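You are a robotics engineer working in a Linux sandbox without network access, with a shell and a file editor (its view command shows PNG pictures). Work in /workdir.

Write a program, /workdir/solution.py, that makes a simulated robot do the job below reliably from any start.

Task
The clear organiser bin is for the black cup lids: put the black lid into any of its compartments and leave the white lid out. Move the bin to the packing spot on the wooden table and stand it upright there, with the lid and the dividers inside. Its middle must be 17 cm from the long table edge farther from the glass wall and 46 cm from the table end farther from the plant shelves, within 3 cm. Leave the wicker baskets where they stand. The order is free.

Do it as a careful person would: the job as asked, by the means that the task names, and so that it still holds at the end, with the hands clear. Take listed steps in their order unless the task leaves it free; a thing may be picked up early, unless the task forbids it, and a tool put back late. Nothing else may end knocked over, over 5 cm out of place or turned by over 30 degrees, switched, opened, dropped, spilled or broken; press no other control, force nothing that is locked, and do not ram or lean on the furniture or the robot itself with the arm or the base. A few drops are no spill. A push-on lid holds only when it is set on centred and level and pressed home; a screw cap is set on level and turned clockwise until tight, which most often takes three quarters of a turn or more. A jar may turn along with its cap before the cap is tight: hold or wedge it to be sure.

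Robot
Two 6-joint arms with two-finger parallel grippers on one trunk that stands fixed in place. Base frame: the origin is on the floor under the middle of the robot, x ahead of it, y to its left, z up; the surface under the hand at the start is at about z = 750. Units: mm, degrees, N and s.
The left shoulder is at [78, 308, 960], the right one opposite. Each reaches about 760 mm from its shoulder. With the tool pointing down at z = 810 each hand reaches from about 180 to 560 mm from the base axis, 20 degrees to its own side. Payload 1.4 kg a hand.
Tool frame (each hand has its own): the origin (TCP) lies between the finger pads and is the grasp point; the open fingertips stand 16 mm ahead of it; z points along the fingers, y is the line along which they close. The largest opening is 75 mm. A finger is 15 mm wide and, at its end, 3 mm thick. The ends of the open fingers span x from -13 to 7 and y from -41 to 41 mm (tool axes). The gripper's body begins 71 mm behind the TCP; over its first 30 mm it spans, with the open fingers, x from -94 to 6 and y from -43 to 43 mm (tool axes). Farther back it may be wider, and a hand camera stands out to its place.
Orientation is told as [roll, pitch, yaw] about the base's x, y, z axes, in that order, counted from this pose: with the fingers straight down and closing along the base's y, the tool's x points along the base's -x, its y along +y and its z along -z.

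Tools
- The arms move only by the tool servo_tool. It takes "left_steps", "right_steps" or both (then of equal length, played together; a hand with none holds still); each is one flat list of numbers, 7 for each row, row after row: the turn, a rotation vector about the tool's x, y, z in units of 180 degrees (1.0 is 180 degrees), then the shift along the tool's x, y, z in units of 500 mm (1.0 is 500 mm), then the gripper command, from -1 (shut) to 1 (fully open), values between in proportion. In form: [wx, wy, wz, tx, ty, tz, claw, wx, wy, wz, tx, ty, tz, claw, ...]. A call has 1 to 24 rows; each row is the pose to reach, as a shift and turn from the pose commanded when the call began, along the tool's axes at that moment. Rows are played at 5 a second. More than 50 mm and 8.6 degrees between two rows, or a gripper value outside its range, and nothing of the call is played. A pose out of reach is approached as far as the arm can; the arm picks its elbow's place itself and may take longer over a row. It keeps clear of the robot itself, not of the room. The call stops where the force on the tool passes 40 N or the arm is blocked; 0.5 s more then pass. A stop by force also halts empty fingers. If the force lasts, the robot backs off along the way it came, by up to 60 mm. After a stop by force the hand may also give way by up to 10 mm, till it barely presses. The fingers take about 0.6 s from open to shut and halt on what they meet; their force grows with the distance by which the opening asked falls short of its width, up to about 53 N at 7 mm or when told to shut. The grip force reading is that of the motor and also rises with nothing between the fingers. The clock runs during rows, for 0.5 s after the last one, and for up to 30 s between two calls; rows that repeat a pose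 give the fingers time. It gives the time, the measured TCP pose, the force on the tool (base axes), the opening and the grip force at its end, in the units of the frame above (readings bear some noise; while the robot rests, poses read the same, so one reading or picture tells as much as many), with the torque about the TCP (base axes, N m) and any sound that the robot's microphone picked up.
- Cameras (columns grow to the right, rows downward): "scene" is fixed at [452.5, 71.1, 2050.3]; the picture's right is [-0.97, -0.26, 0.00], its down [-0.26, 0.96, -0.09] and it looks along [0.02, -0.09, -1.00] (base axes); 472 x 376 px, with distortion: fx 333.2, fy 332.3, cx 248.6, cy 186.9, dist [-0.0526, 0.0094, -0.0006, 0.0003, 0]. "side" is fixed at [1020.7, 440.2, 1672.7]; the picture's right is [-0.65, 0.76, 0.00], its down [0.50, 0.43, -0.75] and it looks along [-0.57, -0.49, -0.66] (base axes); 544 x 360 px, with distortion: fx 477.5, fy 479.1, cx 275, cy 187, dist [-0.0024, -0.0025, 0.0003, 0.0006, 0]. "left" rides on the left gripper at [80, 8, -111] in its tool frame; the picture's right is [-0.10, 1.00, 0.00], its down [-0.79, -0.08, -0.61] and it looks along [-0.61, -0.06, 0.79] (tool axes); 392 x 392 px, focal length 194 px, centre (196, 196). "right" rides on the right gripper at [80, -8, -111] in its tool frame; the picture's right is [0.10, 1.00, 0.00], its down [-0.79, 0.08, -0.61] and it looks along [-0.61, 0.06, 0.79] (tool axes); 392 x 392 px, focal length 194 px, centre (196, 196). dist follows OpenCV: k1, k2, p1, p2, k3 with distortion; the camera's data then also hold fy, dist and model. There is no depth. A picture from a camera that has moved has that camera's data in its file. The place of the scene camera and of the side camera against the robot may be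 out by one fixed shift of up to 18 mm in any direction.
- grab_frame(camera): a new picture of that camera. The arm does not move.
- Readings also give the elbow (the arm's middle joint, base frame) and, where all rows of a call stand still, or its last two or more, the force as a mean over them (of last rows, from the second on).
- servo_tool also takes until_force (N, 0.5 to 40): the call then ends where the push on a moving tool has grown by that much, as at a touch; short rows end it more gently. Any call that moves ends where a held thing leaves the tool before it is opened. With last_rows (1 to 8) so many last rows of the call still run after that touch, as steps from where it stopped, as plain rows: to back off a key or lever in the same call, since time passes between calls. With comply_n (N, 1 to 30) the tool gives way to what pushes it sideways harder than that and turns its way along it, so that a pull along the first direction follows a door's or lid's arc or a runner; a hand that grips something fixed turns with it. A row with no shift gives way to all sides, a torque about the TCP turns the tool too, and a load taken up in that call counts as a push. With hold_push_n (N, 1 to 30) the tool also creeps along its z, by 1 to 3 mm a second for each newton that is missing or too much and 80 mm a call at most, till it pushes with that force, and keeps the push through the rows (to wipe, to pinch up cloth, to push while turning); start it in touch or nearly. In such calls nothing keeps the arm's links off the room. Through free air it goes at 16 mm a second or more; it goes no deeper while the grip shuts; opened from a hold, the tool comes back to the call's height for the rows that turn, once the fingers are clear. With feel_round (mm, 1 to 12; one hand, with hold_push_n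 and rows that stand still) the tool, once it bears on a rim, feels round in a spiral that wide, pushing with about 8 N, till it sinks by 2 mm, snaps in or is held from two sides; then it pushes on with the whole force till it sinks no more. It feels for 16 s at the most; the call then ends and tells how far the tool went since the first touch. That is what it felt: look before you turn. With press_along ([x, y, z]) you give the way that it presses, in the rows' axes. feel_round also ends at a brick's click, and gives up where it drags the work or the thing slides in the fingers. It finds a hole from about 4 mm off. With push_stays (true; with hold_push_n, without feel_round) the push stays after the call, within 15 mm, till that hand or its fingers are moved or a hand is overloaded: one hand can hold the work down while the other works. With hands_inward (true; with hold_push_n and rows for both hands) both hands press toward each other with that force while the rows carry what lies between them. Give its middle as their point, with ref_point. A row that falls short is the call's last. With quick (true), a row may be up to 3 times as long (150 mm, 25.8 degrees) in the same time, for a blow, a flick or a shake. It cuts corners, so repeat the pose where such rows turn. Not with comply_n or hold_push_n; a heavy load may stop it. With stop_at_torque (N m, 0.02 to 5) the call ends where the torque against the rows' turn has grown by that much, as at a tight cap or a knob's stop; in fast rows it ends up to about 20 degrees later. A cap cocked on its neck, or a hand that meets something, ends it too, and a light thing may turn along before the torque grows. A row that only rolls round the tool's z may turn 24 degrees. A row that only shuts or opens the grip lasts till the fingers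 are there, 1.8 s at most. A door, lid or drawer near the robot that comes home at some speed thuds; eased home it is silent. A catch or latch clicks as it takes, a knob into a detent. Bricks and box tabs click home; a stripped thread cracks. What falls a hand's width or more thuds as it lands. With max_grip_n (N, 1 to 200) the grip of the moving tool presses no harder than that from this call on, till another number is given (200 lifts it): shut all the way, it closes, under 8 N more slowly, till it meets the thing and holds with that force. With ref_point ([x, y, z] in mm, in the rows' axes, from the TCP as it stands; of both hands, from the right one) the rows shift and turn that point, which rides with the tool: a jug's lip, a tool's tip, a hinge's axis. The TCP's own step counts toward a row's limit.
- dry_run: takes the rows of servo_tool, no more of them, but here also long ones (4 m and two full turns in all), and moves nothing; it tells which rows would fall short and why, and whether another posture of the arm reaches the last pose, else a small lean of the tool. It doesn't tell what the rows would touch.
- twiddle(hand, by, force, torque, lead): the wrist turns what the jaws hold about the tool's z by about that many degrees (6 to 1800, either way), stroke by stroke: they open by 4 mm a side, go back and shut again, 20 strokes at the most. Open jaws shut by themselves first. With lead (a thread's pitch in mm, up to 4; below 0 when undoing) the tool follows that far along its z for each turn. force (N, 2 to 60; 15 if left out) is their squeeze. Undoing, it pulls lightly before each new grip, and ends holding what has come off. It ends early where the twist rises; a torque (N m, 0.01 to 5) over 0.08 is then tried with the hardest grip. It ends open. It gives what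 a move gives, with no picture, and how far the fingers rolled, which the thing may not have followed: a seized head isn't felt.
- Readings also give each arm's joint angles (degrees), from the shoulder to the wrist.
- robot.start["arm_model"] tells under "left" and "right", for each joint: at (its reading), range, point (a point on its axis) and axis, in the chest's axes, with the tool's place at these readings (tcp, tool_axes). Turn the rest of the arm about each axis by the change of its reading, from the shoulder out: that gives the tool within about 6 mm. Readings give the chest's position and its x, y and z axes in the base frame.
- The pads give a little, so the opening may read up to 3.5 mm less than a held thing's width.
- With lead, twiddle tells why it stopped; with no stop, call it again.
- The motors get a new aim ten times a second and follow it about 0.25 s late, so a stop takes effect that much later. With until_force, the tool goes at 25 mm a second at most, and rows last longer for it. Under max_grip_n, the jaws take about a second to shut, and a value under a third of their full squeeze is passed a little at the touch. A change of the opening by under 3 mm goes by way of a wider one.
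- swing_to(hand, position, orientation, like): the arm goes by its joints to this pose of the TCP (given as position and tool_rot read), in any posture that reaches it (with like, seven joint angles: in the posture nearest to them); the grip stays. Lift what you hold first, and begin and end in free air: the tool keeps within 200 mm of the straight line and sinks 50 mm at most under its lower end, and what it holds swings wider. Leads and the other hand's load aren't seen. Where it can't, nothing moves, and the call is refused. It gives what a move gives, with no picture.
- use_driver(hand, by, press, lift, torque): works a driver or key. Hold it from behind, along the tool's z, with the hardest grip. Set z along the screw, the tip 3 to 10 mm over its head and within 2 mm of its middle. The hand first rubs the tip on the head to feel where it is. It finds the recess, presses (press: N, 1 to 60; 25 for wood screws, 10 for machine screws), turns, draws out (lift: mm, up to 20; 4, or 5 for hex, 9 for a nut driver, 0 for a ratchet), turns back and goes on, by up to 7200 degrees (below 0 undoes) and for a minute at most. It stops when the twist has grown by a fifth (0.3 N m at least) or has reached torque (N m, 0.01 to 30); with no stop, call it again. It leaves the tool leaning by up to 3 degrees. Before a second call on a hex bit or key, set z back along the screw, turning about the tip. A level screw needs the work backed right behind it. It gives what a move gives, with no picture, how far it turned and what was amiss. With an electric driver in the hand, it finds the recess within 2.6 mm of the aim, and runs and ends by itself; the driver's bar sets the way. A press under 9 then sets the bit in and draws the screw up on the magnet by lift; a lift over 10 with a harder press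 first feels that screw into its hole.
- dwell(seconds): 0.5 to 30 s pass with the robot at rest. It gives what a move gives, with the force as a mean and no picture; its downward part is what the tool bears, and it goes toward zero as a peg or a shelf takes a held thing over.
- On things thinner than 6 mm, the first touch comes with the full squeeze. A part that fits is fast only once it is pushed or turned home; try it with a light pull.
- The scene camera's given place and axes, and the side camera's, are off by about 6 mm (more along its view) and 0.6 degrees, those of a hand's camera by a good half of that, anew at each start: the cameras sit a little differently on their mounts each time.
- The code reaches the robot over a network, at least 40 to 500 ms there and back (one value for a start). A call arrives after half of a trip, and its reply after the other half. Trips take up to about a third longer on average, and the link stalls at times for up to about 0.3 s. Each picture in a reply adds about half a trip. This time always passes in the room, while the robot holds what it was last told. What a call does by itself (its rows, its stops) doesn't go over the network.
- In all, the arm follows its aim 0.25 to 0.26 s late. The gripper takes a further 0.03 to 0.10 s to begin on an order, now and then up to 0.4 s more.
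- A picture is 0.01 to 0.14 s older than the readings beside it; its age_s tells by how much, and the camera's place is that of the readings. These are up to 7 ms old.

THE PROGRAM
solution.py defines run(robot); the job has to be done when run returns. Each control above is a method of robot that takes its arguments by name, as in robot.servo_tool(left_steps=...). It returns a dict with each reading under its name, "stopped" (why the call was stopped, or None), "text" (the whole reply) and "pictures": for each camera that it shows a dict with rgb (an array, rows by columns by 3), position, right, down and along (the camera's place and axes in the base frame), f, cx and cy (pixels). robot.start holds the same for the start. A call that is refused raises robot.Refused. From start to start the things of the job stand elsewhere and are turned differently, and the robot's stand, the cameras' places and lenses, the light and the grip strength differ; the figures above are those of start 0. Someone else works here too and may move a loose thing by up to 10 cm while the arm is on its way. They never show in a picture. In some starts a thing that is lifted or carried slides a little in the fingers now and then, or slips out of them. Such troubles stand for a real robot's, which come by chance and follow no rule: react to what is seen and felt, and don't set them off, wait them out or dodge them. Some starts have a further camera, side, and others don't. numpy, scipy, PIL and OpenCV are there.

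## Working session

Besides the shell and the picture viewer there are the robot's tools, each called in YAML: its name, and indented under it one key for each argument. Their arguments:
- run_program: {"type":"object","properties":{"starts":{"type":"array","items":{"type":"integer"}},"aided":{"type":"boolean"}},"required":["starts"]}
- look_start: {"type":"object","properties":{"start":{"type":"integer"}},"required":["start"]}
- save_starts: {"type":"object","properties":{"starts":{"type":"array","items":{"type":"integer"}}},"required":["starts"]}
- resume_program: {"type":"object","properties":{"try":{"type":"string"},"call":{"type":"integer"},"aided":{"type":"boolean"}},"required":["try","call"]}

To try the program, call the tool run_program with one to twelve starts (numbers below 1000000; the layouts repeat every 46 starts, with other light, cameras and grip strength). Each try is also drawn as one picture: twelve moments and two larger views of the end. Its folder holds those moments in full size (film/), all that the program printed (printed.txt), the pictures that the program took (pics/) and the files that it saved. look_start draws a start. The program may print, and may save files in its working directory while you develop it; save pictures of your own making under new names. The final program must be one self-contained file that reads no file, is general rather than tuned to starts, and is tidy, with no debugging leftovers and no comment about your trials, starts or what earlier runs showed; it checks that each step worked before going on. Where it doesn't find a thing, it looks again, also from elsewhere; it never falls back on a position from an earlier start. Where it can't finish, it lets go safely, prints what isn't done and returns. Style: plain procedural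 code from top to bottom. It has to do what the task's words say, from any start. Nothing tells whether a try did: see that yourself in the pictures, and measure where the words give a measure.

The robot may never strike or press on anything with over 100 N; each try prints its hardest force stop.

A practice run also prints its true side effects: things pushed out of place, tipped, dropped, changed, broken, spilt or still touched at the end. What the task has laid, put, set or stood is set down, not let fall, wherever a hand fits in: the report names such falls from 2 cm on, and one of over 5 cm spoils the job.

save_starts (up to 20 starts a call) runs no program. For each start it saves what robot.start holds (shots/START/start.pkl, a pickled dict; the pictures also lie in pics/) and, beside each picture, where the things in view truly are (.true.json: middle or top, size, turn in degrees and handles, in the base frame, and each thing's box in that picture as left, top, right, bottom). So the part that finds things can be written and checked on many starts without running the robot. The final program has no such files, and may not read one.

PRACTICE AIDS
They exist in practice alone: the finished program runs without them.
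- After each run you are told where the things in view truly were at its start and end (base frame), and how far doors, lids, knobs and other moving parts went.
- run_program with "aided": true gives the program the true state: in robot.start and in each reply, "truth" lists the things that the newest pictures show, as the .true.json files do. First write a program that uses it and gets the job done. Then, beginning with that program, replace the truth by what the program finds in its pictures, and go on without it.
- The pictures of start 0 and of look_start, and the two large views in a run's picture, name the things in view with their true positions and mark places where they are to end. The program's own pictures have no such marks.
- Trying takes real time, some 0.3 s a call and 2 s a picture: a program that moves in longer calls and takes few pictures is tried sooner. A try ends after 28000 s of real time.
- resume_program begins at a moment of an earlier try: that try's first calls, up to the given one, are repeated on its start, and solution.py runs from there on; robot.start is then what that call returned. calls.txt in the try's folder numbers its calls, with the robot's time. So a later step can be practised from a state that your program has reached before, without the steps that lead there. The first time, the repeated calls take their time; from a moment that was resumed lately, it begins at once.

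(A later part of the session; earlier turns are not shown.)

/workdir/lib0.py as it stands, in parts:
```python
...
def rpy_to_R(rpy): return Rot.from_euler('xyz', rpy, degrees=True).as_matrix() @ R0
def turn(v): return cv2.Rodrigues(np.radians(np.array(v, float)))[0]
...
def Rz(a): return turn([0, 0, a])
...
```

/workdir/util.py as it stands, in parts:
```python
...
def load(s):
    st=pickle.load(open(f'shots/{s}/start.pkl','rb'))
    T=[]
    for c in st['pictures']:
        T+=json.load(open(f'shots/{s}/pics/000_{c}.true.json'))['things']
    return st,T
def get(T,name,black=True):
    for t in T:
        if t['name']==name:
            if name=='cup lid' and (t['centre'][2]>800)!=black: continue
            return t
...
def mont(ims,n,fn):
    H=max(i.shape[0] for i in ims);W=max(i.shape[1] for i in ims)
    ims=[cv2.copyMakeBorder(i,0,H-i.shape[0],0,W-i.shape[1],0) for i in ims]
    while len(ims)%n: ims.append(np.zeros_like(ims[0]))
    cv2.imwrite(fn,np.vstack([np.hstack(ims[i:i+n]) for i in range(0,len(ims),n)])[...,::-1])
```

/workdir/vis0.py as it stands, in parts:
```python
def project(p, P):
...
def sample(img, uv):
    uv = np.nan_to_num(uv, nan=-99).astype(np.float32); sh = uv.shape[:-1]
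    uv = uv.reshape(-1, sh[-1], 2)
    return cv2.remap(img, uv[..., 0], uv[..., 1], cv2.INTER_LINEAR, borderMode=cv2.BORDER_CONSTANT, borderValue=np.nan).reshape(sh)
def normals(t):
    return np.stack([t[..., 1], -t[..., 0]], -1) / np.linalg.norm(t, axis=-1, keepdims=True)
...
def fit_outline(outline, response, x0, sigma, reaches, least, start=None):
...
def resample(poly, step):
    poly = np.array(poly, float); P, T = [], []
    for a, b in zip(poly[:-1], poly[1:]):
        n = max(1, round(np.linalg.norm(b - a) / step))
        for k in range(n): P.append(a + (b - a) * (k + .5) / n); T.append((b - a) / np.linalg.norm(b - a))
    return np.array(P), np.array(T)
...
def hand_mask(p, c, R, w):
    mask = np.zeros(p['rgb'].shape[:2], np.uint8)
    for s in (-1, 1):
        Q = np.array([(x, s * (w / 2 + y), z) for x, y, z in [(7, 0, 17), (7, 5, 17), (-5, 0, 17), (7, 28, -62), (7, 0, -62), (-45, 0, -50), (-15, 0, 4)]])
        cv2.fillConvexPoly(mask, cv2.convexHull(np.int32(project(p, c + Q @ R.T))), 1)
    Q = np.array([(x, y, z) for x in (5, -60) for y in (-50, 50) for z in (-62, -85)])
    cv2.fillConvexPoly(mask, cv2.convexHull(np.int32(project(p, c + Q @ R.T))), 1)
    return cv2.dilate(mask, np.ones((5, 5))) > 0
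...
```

View /workdir/v/a.png

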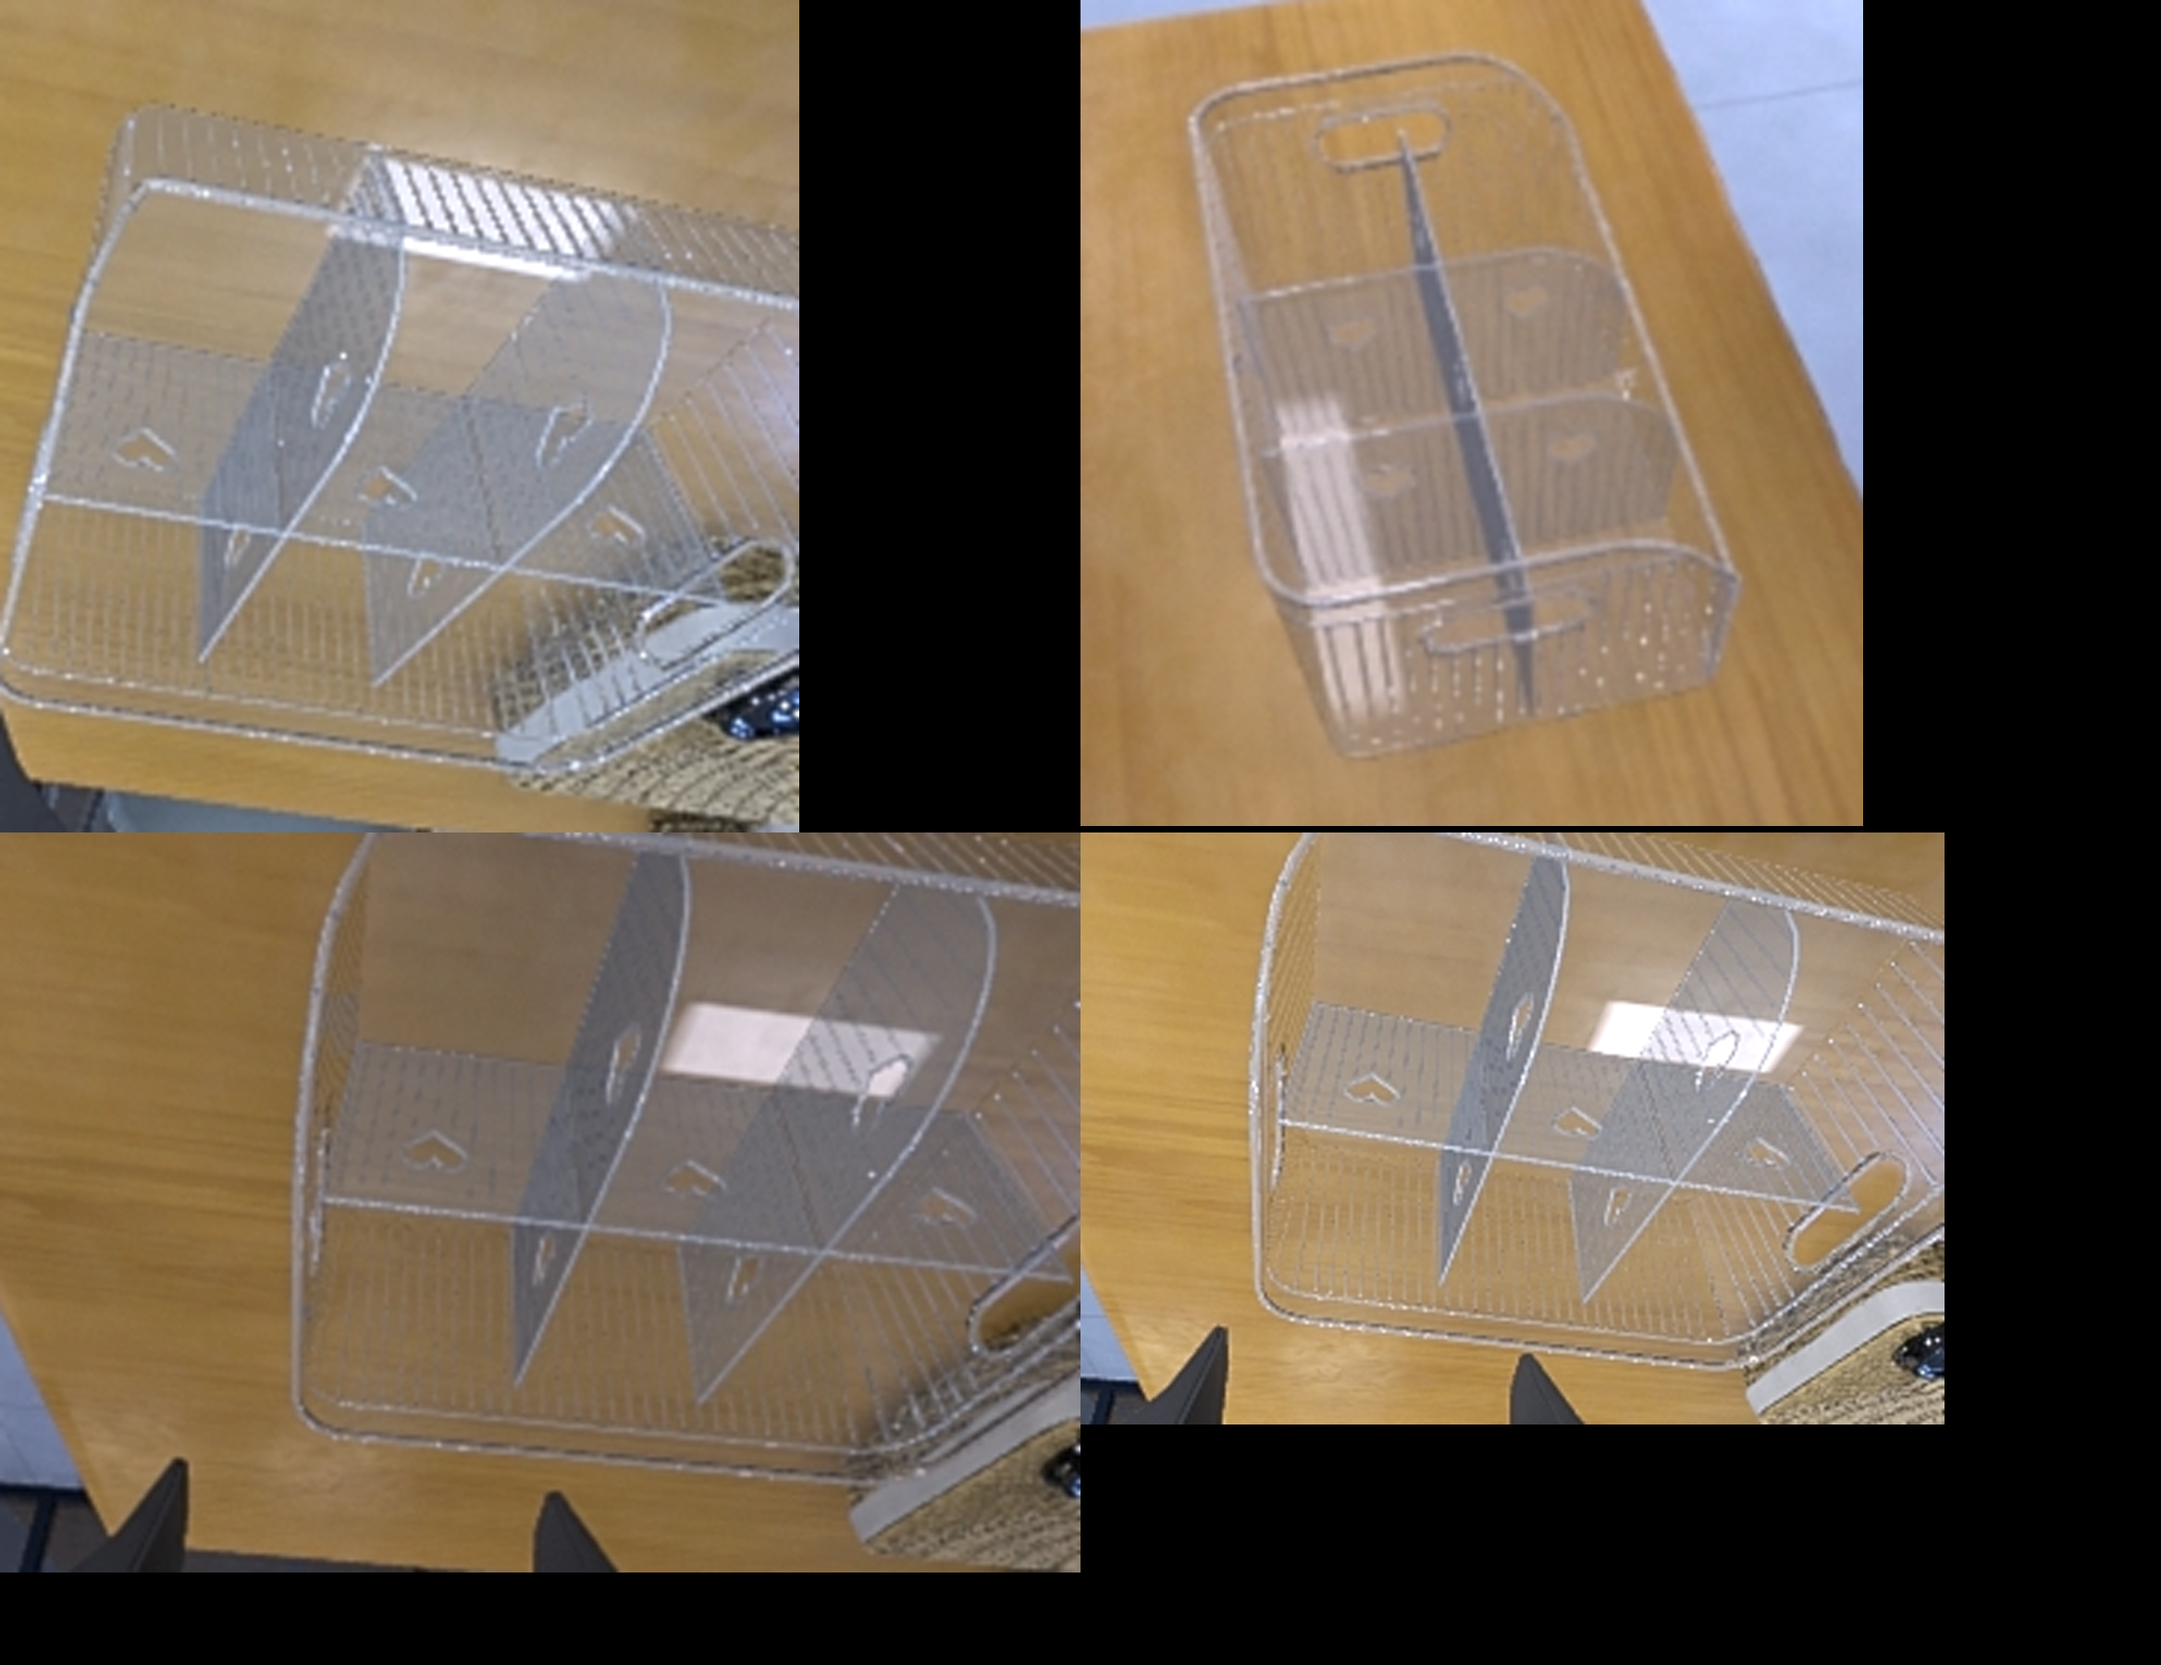

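```bash
cd /workdir && cat > vis1.py <<'E'
TABLE = 750.
RIM = [(122, 0, 174), (122, 160, 174), (112, 185, 174), (87, 195, 174), (-30, 195, 174), (-65, 194, 165), (-95, 192, 140), (-112, 190, 110), (-120, 183, 88), (-120, 0, 88)]
LONG = [(-5, 0, 131), (-5, 185, 131)]
SHORT = [(112, 60, 131), (-40, 60, 131), (-75, 60, 123), (-100, 60, 106), (-115, 60, 88)]
def wire(lines=None, step=10):
    parts = [resample(np.array(l) * [1, s, 1], step) for l in (lines or (RIM, LONG, SHORT)) for s in (1, -1)]
    return [np.vstack(a) for a in zip(*parts)]
def bars():
    out = [((RIM[1][0], 0, RIM[1][2]), 1, 320), ((RIM[-1][0], 0, RIM[-1][2]), 1, 360), (LONG[0], 1, 360)]
    for s in (1, -1):
        out += [((25, s * RIM[3][1], RIM[3][2]), 0, 140), ((30, s * 60, SHORT[0][2]), 0, 160)]
    return out
def blueness(p, mask=None):
    img = np.log(cv2.GaussianBlur(p['rgb'][..., 2].astype(np.float32), (0, 0), .7) + 25)
    if mask is not None: img[mask] = np.nan
    return img
def search_bin(p, img, centre, reach, yaws, step=4):
    g = np.arange(-reach - 200, reach + 201, step); m = 200 // step
    grid = np.stack(np.meshgrid(g, g, [0], indexing='ij'), -1)[:, :, 0]
    best = (-1, None)
    for yaw in yaws:
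        score = 0
        for mid, axis, length in bars():
            v = sample(img, project(p, [centre[0], centre[1], TABLE] + (grid + mid) @ Rz(yaw).T))
            r = v - (np.roll(v, 2, 1 - axis) + np.roll(v, -2, 1 - axis)) / 2
            k = [(1, length // step), (length // step, 1)][axis]
            r = cv2.blur(np.clip(np.nan_to_num(r), -.15, .15), k)
            score = score + cv2.dilate(r, np.ones((3, 3)))[m:-m, m:-m] * np.sqrt(length)
        score = cv2.blur(score, (3, 3))
        i = np.unravel_index(score.argmax(), score.shape)
        if score[i] > best[0]: best = score[i], np.r_[centre[:2] + (Rz(yaw) @ grid[m:-m, m:-m][i])[:2], TABLE, 0, 0, yaw]
    return best
def frame(x): return turn([x[3], x[4], 0]) @ Rz(x[5])
def fit_bin(p, img, x0, sig, W=None, reaches=(8, 6, 4, 3, 2, 2)):
    P, T = W or wire()
    def outline(x):
        uv = project(p, x[:3] + P @ frame(x).T)
        return uv, normals(project(p, x[:3] + (P + T) @ frame(x).T) - uv)
    w = np.maximum(2, 4.5 * p['f'] / np.linalg.norm(x0[:3] + P @ frame(x0).T - p['position'], axis=1))[:, None, None]
    def ridge(uv, n):
        a, b, c = sample(img, uv - w * n), sample(img, uv), sample(img, uv + w * n)
        return b - .75 * np.maximum(a, c) - .25 * np.minimum(a, c)
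    return fit_outline(outline, ridge, x0, sig, reaches, .03)
E
cat > dev.py <<'E'
exec(open('lib0.py').read()); exec(open('vis0.py').read()); exec(open('vis1.py').read())
from util import load,get,tframe,mont,ortho
import glob
def draw(p,x,k=2,good=None,W=None,crop=True):
    im=cv2.resize((255*(p['rgb']/220.).clip(0,1)).astype(np.uint8),None,fx=k,fy=k,interpolation=cv2.INTER_CUBIC)
    uv=project(p,x[:3]+(W or wire())[0]@frame(x).T)
    for i,(u,v) in enumerate((uv+.5)*k-.5):
        if np.isfinite(u) and abs(u)<5000 and abs(v)<5000: cv2.circle(im,(int(round(u)),int(round(v))),1,(0,255,0) if good is None or good[i] else (255,0,0),-1)
    if crop:
        c=np.clip(np.nanmean(uv,0)*k,200,np.array(im.shape[1::-1])-200).astype(int); im=im[c[1]-200:c[1]+200,c[0]-200:c[0]+200]
    return im
E
cat > t17.py <<'E'
exec(open('dev.py').read())
ims=[]
for s in range(20):
    st,T=load(s); b=get(T,'clear organiser bin'); p=st['pictures']['scene']; az=b['yaw']+90
    t=time.time(); img=blueness(p)
    sc,x0=search_bin(p,img,Rz(az)@[550,-250,0],400,az+np.arange(-4,5,4))
    x,g,seen=fit_bin(p,img,x0,[30,30,15,.7,.7,5])
    print(s,round(sc,2),(x0[:2]-b['centre'][:2]).round(),(x-[*b['centre'][:2],750,0,0,az]).round(1),g.sum(),seen.sum(),round(time.time()-t,1))
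    ims.append(draw(p,x,2,g))
mont(ims,5,'v/a.png')
E
python3 t17.py
```

```text
0 9.12 [  6. -17.] [  4.1 -11.9  16.8  -0.1   0.2   0.3] 135 214 0.6
1 13.39 [  7. -17.] [  1.6 -17.8  16.5   0.1  -0.    0.3] 173 214 0.6
2 13.08 [10.  6.] [ 9.4  9.1  8.1  0.2 -0.1  0.8] 160 214 0.5
3 12.3 [-14.  -5.] [-20.1  -1.5  21.8   0.1   0.    0.2] 171 214 0.6
4 12.34 [13. -7.] [ 8.2 -6.  17.1  0.1 -0.1  0.4] 167 214 0.6
5 11.61 [-6. -5.] [-5.2  0.7 20.2  0.3 -0.1  0.4] 144 214 0.6
6 14.3 [-1. -9.] [-1.3 -9.8 11.8  0.1 -0.1  0.5] 170 214 0.5
7 12.1 [0. 0.] [ 0.3 -3.1 17.5  0.1  0.1 -0. ] 170 214 0.5
8 13.38 [-24.  23.] [-21.9  21.2  -3.6   0.4  -0.1  -0.1] 168 214 0.6
9 9.23 [-21.  12.] [-28.4   9.   28.3  -0.2   0.3   0.8] 152 214 0.6
10 12.02 [-25.  11.] [-27.2   8.4  14.7  -0.1  -0.1  -0.4] 158 214 0.6
11 11.31 [10. 18.] [ 5.4 27.9 20.   0.1  0.  -0.1] 169 214 0.6
12 13.89 [-17.  11.] [-21.8  13.1  15.6   0.3   0.1   0.2] 167 214 0.6
13 14.3 [ 8. -6.] [10.  -6.8  5.1  0.2 -0.2  0.1] 159 214 0.6
14 11.45 [ -6. -20.] [ -9.6 -16.    8.2   0.3  -0.1  -0.4] 153 214 0.6
15 10.83 [6. 9.] [ 6.4 11.8 14.  -0.1  0.1 -0.4] 182 214 0.5
16 11.97 [ 7. -8.] [ 1.5 -0.4 19.5 -0.1  0.2 -0. ] 177 214 0.6
17 12.82 [  9. -17.] [ 10.6 -14.6   4.   -0.4  -0.4  -0.6] 185 214 0.5
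18 12.52 [-5. -9.] [-7.9 -6.5 12.1  0.   0.2  0.1] 176 214 0.5
19 13.74 [-1. -9.] [ 0.5 -6.6  7.9 -0.2  0.   0.1] 187 214 0.6
```

View /workdir/v/a.png

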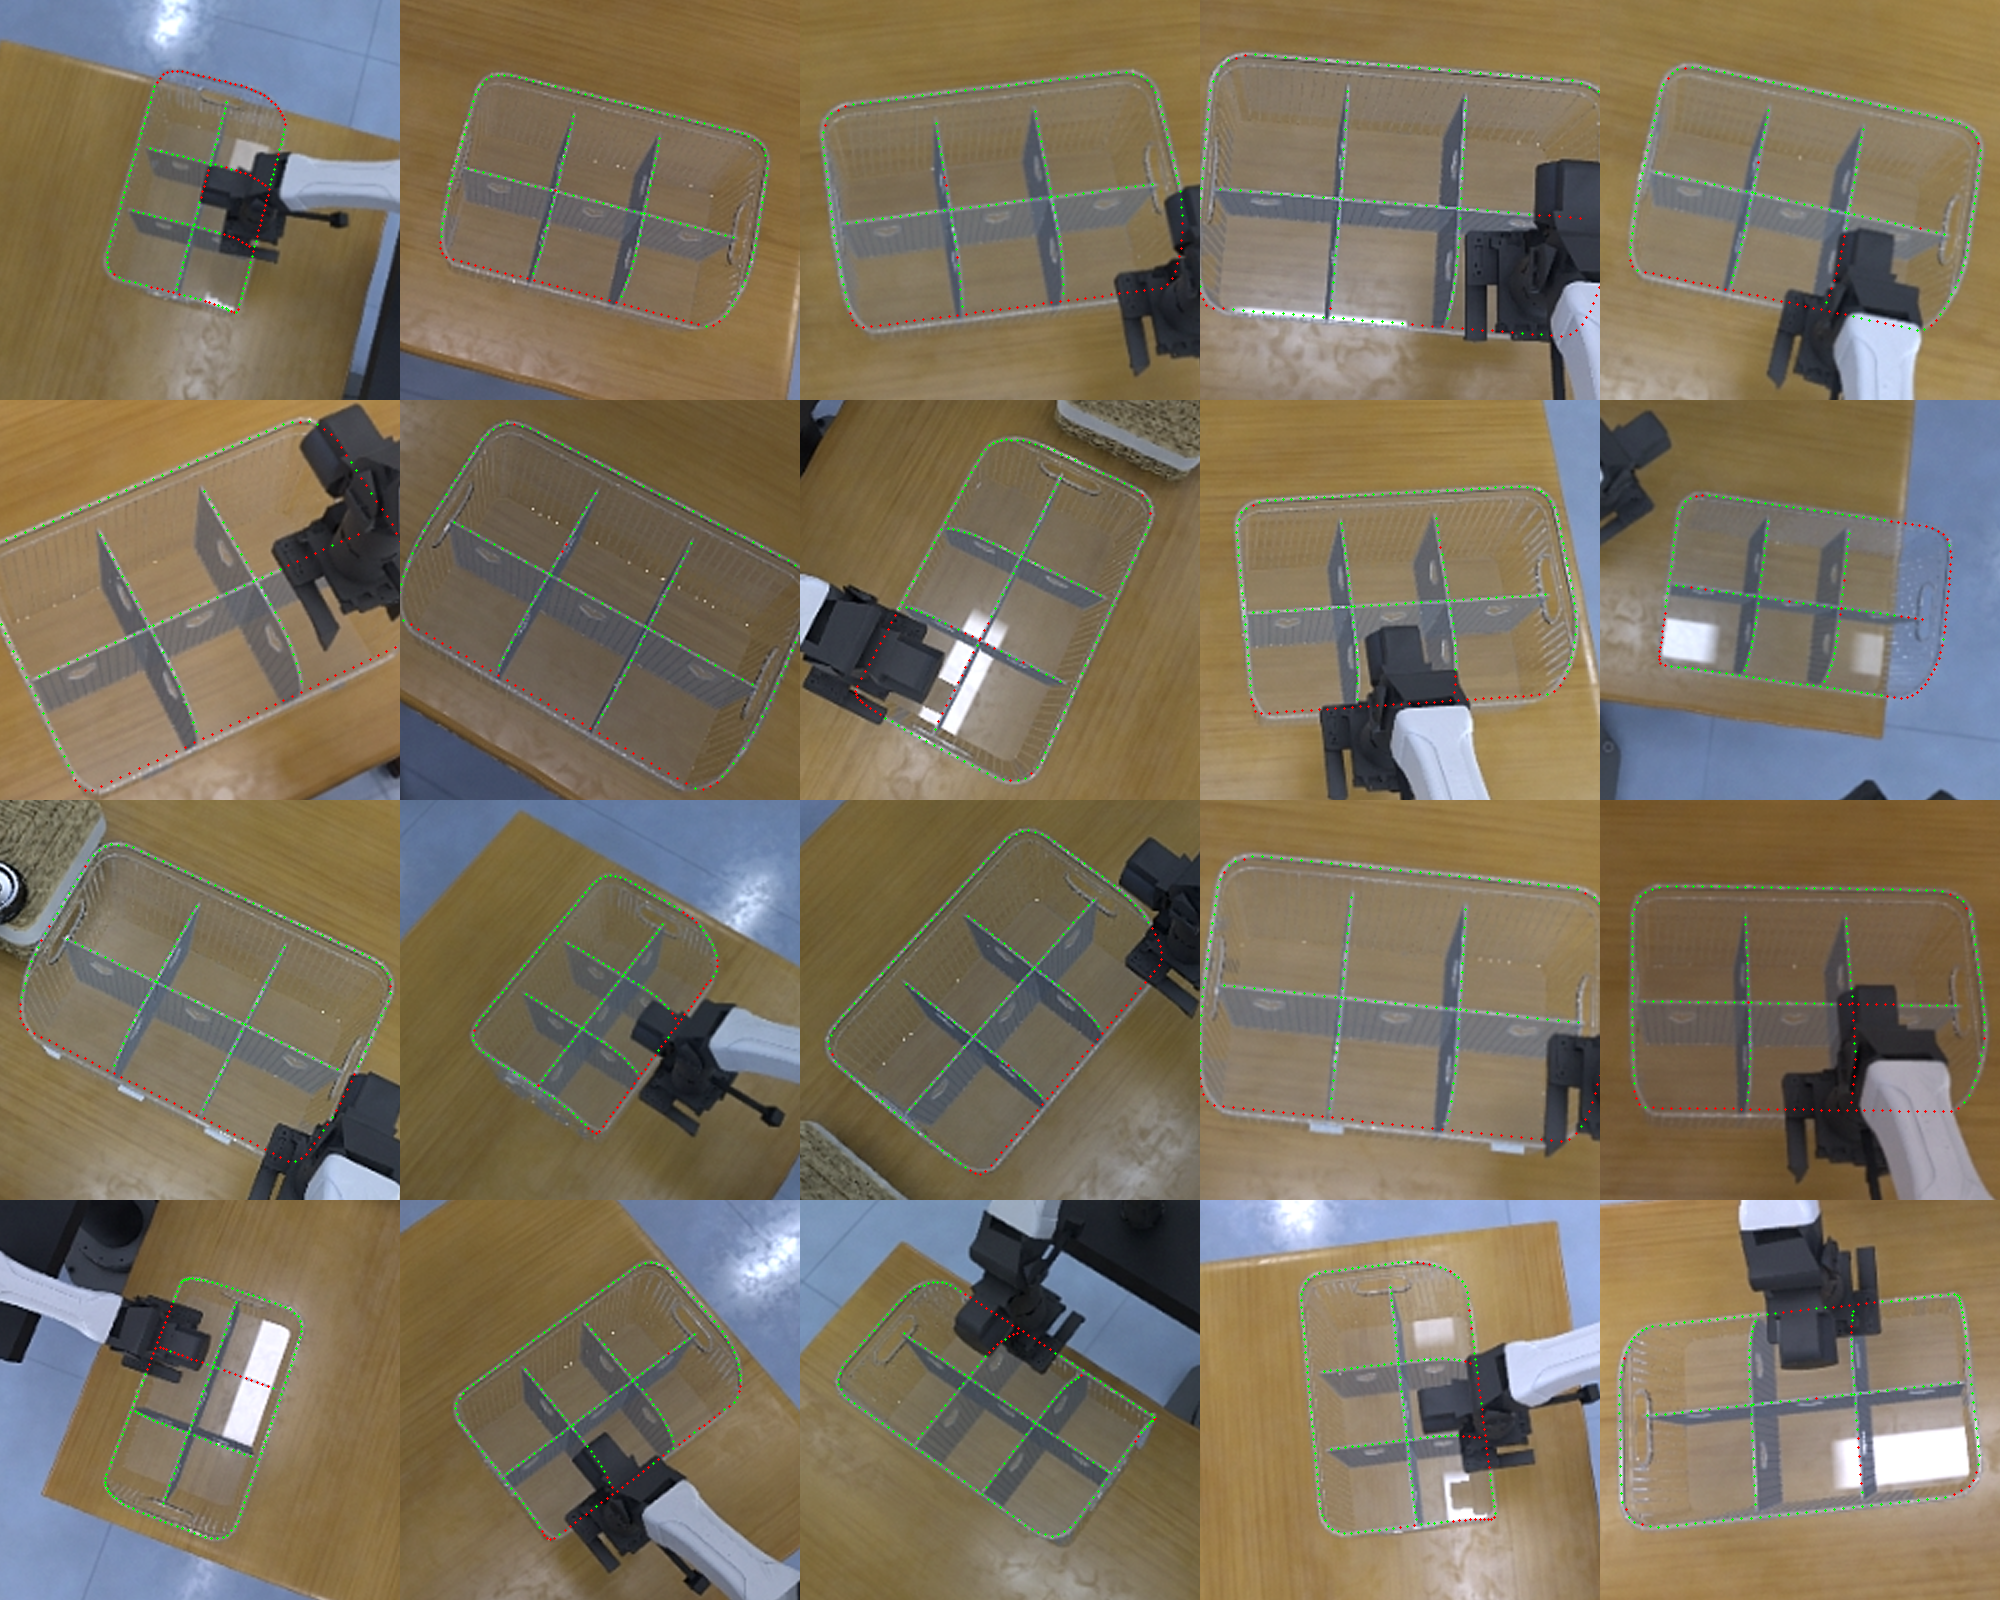

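```bash
cd /workdir && cat > t18.py <<'E'
exec(open('dev.py').read())
def shape(a):
    xb,zt,yl,rc,x1,x2,y2,z2,x3,y3,z3,x4,y4,z4,xf,yf,zf,xl,zl,ys,zs,sx2,sz2,sx3,sz3,sx4,sz4=a
    k=rc*(1-.7071)
    RIM=[(xb,0,zt),(xb,yl-rc,zt),(xb-k,yl-k,zt),(xb-rc,yl,zt),(x1,yl,zt),(x2,y2,z2),(x3,y3,z3),(x4,y4,z4),(xf,yf,zf),(xf,0,zf)]
    return RIM,[(xl,0,zl),(xl,185,zl)],[(112,ys,zs),(-40,ys,zs),(sx2,ys,sz2),(sx3,ys,sz3),(sx4,ys,sz4)]
a=np.array([122,174,195,35,-30,-65,194,165,-95,192,140,-112,190,110,-124,183,78,-5,131,60,131,-75,123,-100,106,-115,85.])
a0=a.copy()
def W(a):
    P=[];T=[]
    for l,l0 in zip(shape(a),shape(a0)):
        for s in(1,-1):
            l1=np.array(l)*[1,s,1]; l0=np.array(l0)
            for i in range(len(l1)-1):
                n=max(1,round(np.linalg.norm(l0[i+1]-l0[i])/8)); d=l1[i+1]-l1[i]
                for k in range(n): P.append(l1[i]+d*(k+.5)/n); T.append(d/np.linalg.norm(d))
    return [np.array(P),np.array(T)]
views=[]
for s in list(range(38))+[39]:
    st,T=load(s); b=get(T,'clear organiser bin'); az=b['yaw']+90
    for cam in('scene','side'):
        p=st['pictures'][cam]; img=blueness(p); xt=np.array([*b['centre'][:2],750,0,0,az])
        sc,x0=search_bin(p,img,xt,60,[az]); 
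        if sc>5: views.append([p,img,xt,x0,np.array([14,14,14,.6,.6,.6]),(s,cam)])
for f in sorted(glob.glob('runs/008*/g*_right.pkl')):
    r,rr=pickle.load(open(f,'rb')); p=r['pictures']['right']; b=[t for t in r['truth'] if t['name']=='clear organiser bin']
    if not b or rr['right_position'][2]<900: continue
    b=b[0]; az=b['yaw']+90; xt=np.array([*b['centre'][:2],750,0,0,az])
    img=blueness(p,hand_mask(p,np.array(rr['right_position']),rpy_to_R(rr['right_tool_rot']),rr['right_opening']))
    sc,x0=search_bin(p,img,xt,60,az+np.arange(-6,7,3))
    if sc>5: views.append([p,img,xt,x0,np.array([30,30,25,4,4,4]),f])
print(len(views))
for it in range(8):
    H=np.diag(np.ones(len(a))/15**2); g=(a0-a)/15**2; Wa=W(a); tot=[]
    Wd=[W(a+.1*e) for e in np.eye(len(a))]
    for v in views:
        p,img,xt,x,sig,_=v; P,T=Wa
        def outline(x,P=P):
            uv=project(p,x[:3]+P@frame(x).T); return uv,normals(project(p,x[:3]+(P+T)@frame(x).T)-uv)
        w=np.maximum(2,4.5*p['f']/np.linalg.norm(x[:3]+P@frame(x).T-p['position'],axis=1))[:,None,None]
        def ridge(uv,n):
            a,b,c=sample(img,uv-w*n),sample(img,uv),sample(img,uv+w*n); return b-.75*np.maximum(a,c)-.25*np.minimum(a,c)
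        x,good,seen=fit_outline(outline,ridge,xt,sig,(10,8,6,4,3) if it==0 else (4,3),.03,x); v[3]=x
        tot.append(good.sum()/max(1,seen.sum()))
        if tot[-1]<.5: continue
        uv,n=outline(x); re=4 if it<4 else 2.5; s=np.arange(-re,re+.01,.25)
        gg=np.nan_to_num(ridge(uv[:,None]+s[:,None]*n[:,None],n[:,None])); ok=gg.max(1)>.04; off=s[gg.argmax(1)]
        Jx=np.nan_to_num(np.array([np.sum((outline(x+.01*e)[0]-uv)*n,1)/.01 for e in np.eye(6)]).T)
        Ja=np.nan_to_num(np.array([np.sum((project(p,x[:3]+w_[0]@frame(x).T)-uv)*n,1)/.1 for w_ in Wd]).T)
        wt=ok/(1+(off/(3 if it<4 else 1.2))**2)**2/1.5
        A=Jx.T@(wt[:,None]*Jx)+np.diag(1/sig**2); Bm=Jx.T@(wt[:,None]*Ja); bx=Jx.T@(wt*off)+(xt-x)/sig**2
        H+=Ja.T@(wt[:,None]*Ja)-Bm.T@np.linalg.solve(A,Bm); g+=Ja.T@(wt*off)-Bm.T@np.linalg.solve(A,bx)
    a=a+np.linalg.solve(H,g); print(it,np.mean(tot).round(3),a.round(1))
for l in shape(a): print(np.round(l,1).tolist())
for cam in('scene','side'):
    E=np.array([v[3]-v[2] for v in views if v[5][1]==cam]); print(cam,E.mean(0).round(1),E.std(0).round(1))
ims=[]
for v,t in zip(views,tot):
    if isinstance(v[5],str): print(v[5],round(t,2),(v[3]-v[2]).round(1)); ims.append(draw(v[0],v[3],1.5,W=W(a),crop=False)[:400])
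mont(ims,4,'v/a.png')
E
time python3 t18.py
```

```text
101
0 0.804 [ 125.   176.4  196.2   30.8  -31.7  -64.   195.5  170.6  -92.2  193.1  146.1 -109.6  188.6  117.7 -122.1  179.3   76.8   -3.5  132.5   59.9  132.1  -72.2  128.8  -97.   112.9 -116.    85.8]
1 0.857 [ 125.   176.7  196.2   30.1  -36.9  -64.2  195.6  172.   -91.5  193.4  147.4 -110.3  188.4  118.4 -122.   174.8   75.7   -3.5  132.1   59.9  132.   -71.7  129.1  -97.4  114.2 -115.9   85.7]
2 0.868 [ 125.   176.7  196.2   29.9  -40.9  -64.8  195.6  171.7  -91.3  193.5  147.6 -110.4  188.5  118.3 -122.1  172.7   75.3   -3.5  131.9   59.9  131.9  -71.4  129.3  -98.1  114.  -116.2   85.8]
3 0.87 [ 124.9  176.7  196.2   30.   -43.6  -65.4  195.6  171.3  -91.3  193.5  147.7 -110.6  188.5  118.2 -122.2  171.9   75.3   -3.5  132.    59.9  131.9  -71.3  129.4  -98.7  113.7 -116.3   85.8]
4 0.87 [ 124.9  177.   196.5   29.9  -45.2  -65.8  195.8  171.   -91.2  193.9  147.6 -110.8  188.9  117.7 -122.2  171.9   74.4   -3.5  131.7   60.   131.7  -71.   129.2  -98.9  113.5 -116.2   85.7]
5 0.869 [ 125.   177.   196.6   29.8  -45.9  -66.3  195.8  170.6  -91.1  193.9  147.5 -110.9  188.9  117.5 -122.2  171.8   74.2   -3.4  131.6   60.   131.6  -70.6  129.2  -99.   113.4 -116.2   85.7]
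6 0.87 [ 125.   177.1  196.6   29.8  -46.5  -66.8  195.8  170.2  -91.3  193.9  147.3 -111.   188.9  117.3 -122.2  171.8   74.2   -3.4  131.7   60.   131.7  -70.3  129.3  -99.   113.5 -116.3   85.8]
7 0.869 [ 125.   177.1  196.6   29.8  -47.   -67.3  195.8  169.9  -91.5  193.9  147.  -111.   188.8  117.1 -122.2  171.7   74.2   -3.4  131.7   60.   131.7  -70.3  129.3  -99.   113.5 -116.3   85.8]
[[125.0, 0.0, 177.1], [125.0, 166.7, 177.1], [116.2, 187.8, 177.1], [95.1, 196.6, 177.1], [-47.0, 196.6, 177.1], [-67.3, 195.8, 169.9], [-91.5, 193.9, 147.0], [-111.0, 188.8, 117.1], [-122.2, 171.7, 74.2], [-122.2, 0.0, 74.2]]
[[-3.4, 0.0, 131.7], [-3.4, 185.0, 131.7]]
[[112.0, 60.0, 131.7], [-40.0, 60.0, 131.7], [-70.3, 60.0, 129.3], [-99.0, 60.0, 113.5], [-116.3, 60.0, 85.8]]
scene [-1.4 -1.5 -0.7  0.   0.   0. ] [11.3 12.6  8.   0.1  0.1  0.3]
side [ 2.3 -1.9  2.2 -0.  -0.   0.1] [8.5 8.5 4.5 0.2 0.2 0.2]
runs/008_start12/g010_right.pkl 0.96 [ -6.7   1.4 -12.1  -0.5   1.3   0.3]
runs/008_start12/g012_right.pkl 0.97 [ -6.8   1.3 -12.8  -0.3   1.6   0.4]
runs/008_start12/g014_right.pkl 0.99 [-5.3 -1.6 -9.6 -0.7  1.2  0.1]
runs/008_start12/g016_right.pkl 0.96 [-3.1  0.8 -3.7 -0.2  0.9  0.4]
runs/008_start12/g018_right.pkl 1.0 [-3.1 -0.1 -2.2 -0.3  0.7  0.2]
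runs/008_start12/g036_right.pkl 0.89 [-3.4 -0.2 -2.9 -0.6  1.   0.6]
runs/008_start12/g038_right.pkl 0.95 [-4.7 -1.2 -5.2 -0.8  1.4  0. ]
runs/008_start3/g010_right.pkl 0.93 [-5.6  9.6 -9.2  2.1  3.4 -2.7]
runs/008_start3/g012_right.pkl 0.93 [-5.2  9.4 -8.9  2.1  3.3 -2.8]
runs/008_start3/g016_right.pkl 0.88 [-12.  -12.6 -13.4  -0.2   3.3  -2.8]
runs/008_start3/g038_right.pkl 0.92 [-3.4 10.  -7.1  2.4  3.2 -3. ]
runs/008_start34/g010_right.pkl 0.96 [ -3.6 -10.8   1.9  -2.    0.3  -0.2]
runs/008_start34/g012_right.pkl 0.95 [ -4.3 -10.6   1.7  -1.9   0.4  -0.2]
runs/008_start34/g014_right.pkl 0.98 [ -2.5 -10.6   2.8  -1.9   0.2  -0.2]
runs/008_start34/g036_right.pkl 0.94 [ 1.7  2.8  3.8  0.3 -0.1 -0.3]
runs/008_start34/g038_right.pkl 0.99 [-0.  -6.1  1.1 -1.1 -0.1 -0.6]
runs/008_start9/g010_right.pkl 0.96 [ 3.2 -1.6  3.9 -0.5 -0.8  2.6]
runs/008_start9/g012_right.pkl 0.97 [ 3.4 -2.7  3.9 -0.5 -0.7  2.5]
runs/008_start9/g014_right.pkl 0.98 [ 6.1 -1.3  4.8 -0.5 -1.1  2.5]
runs/008_start9/g016_right.pkl 0.92 [-3.1 14.   3.3  0.5  0.1  2.7]
runs/008_start9/g018_right.pkl 0.97 [-3.7 13.4  2.1  0.7 -0.1  2.4]
runs/008_start9/g036_right.pkl 0.95 [-7.7 14.5  3.   0.7  1.1  2.2]
runs/008_start9/g038_right.pkl 0.97 [-1.7 -1.7  5.5  0.2 -0.1  2.3]
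real	0m28.398s
user	0m27.800s
sys	0m0.589s
```

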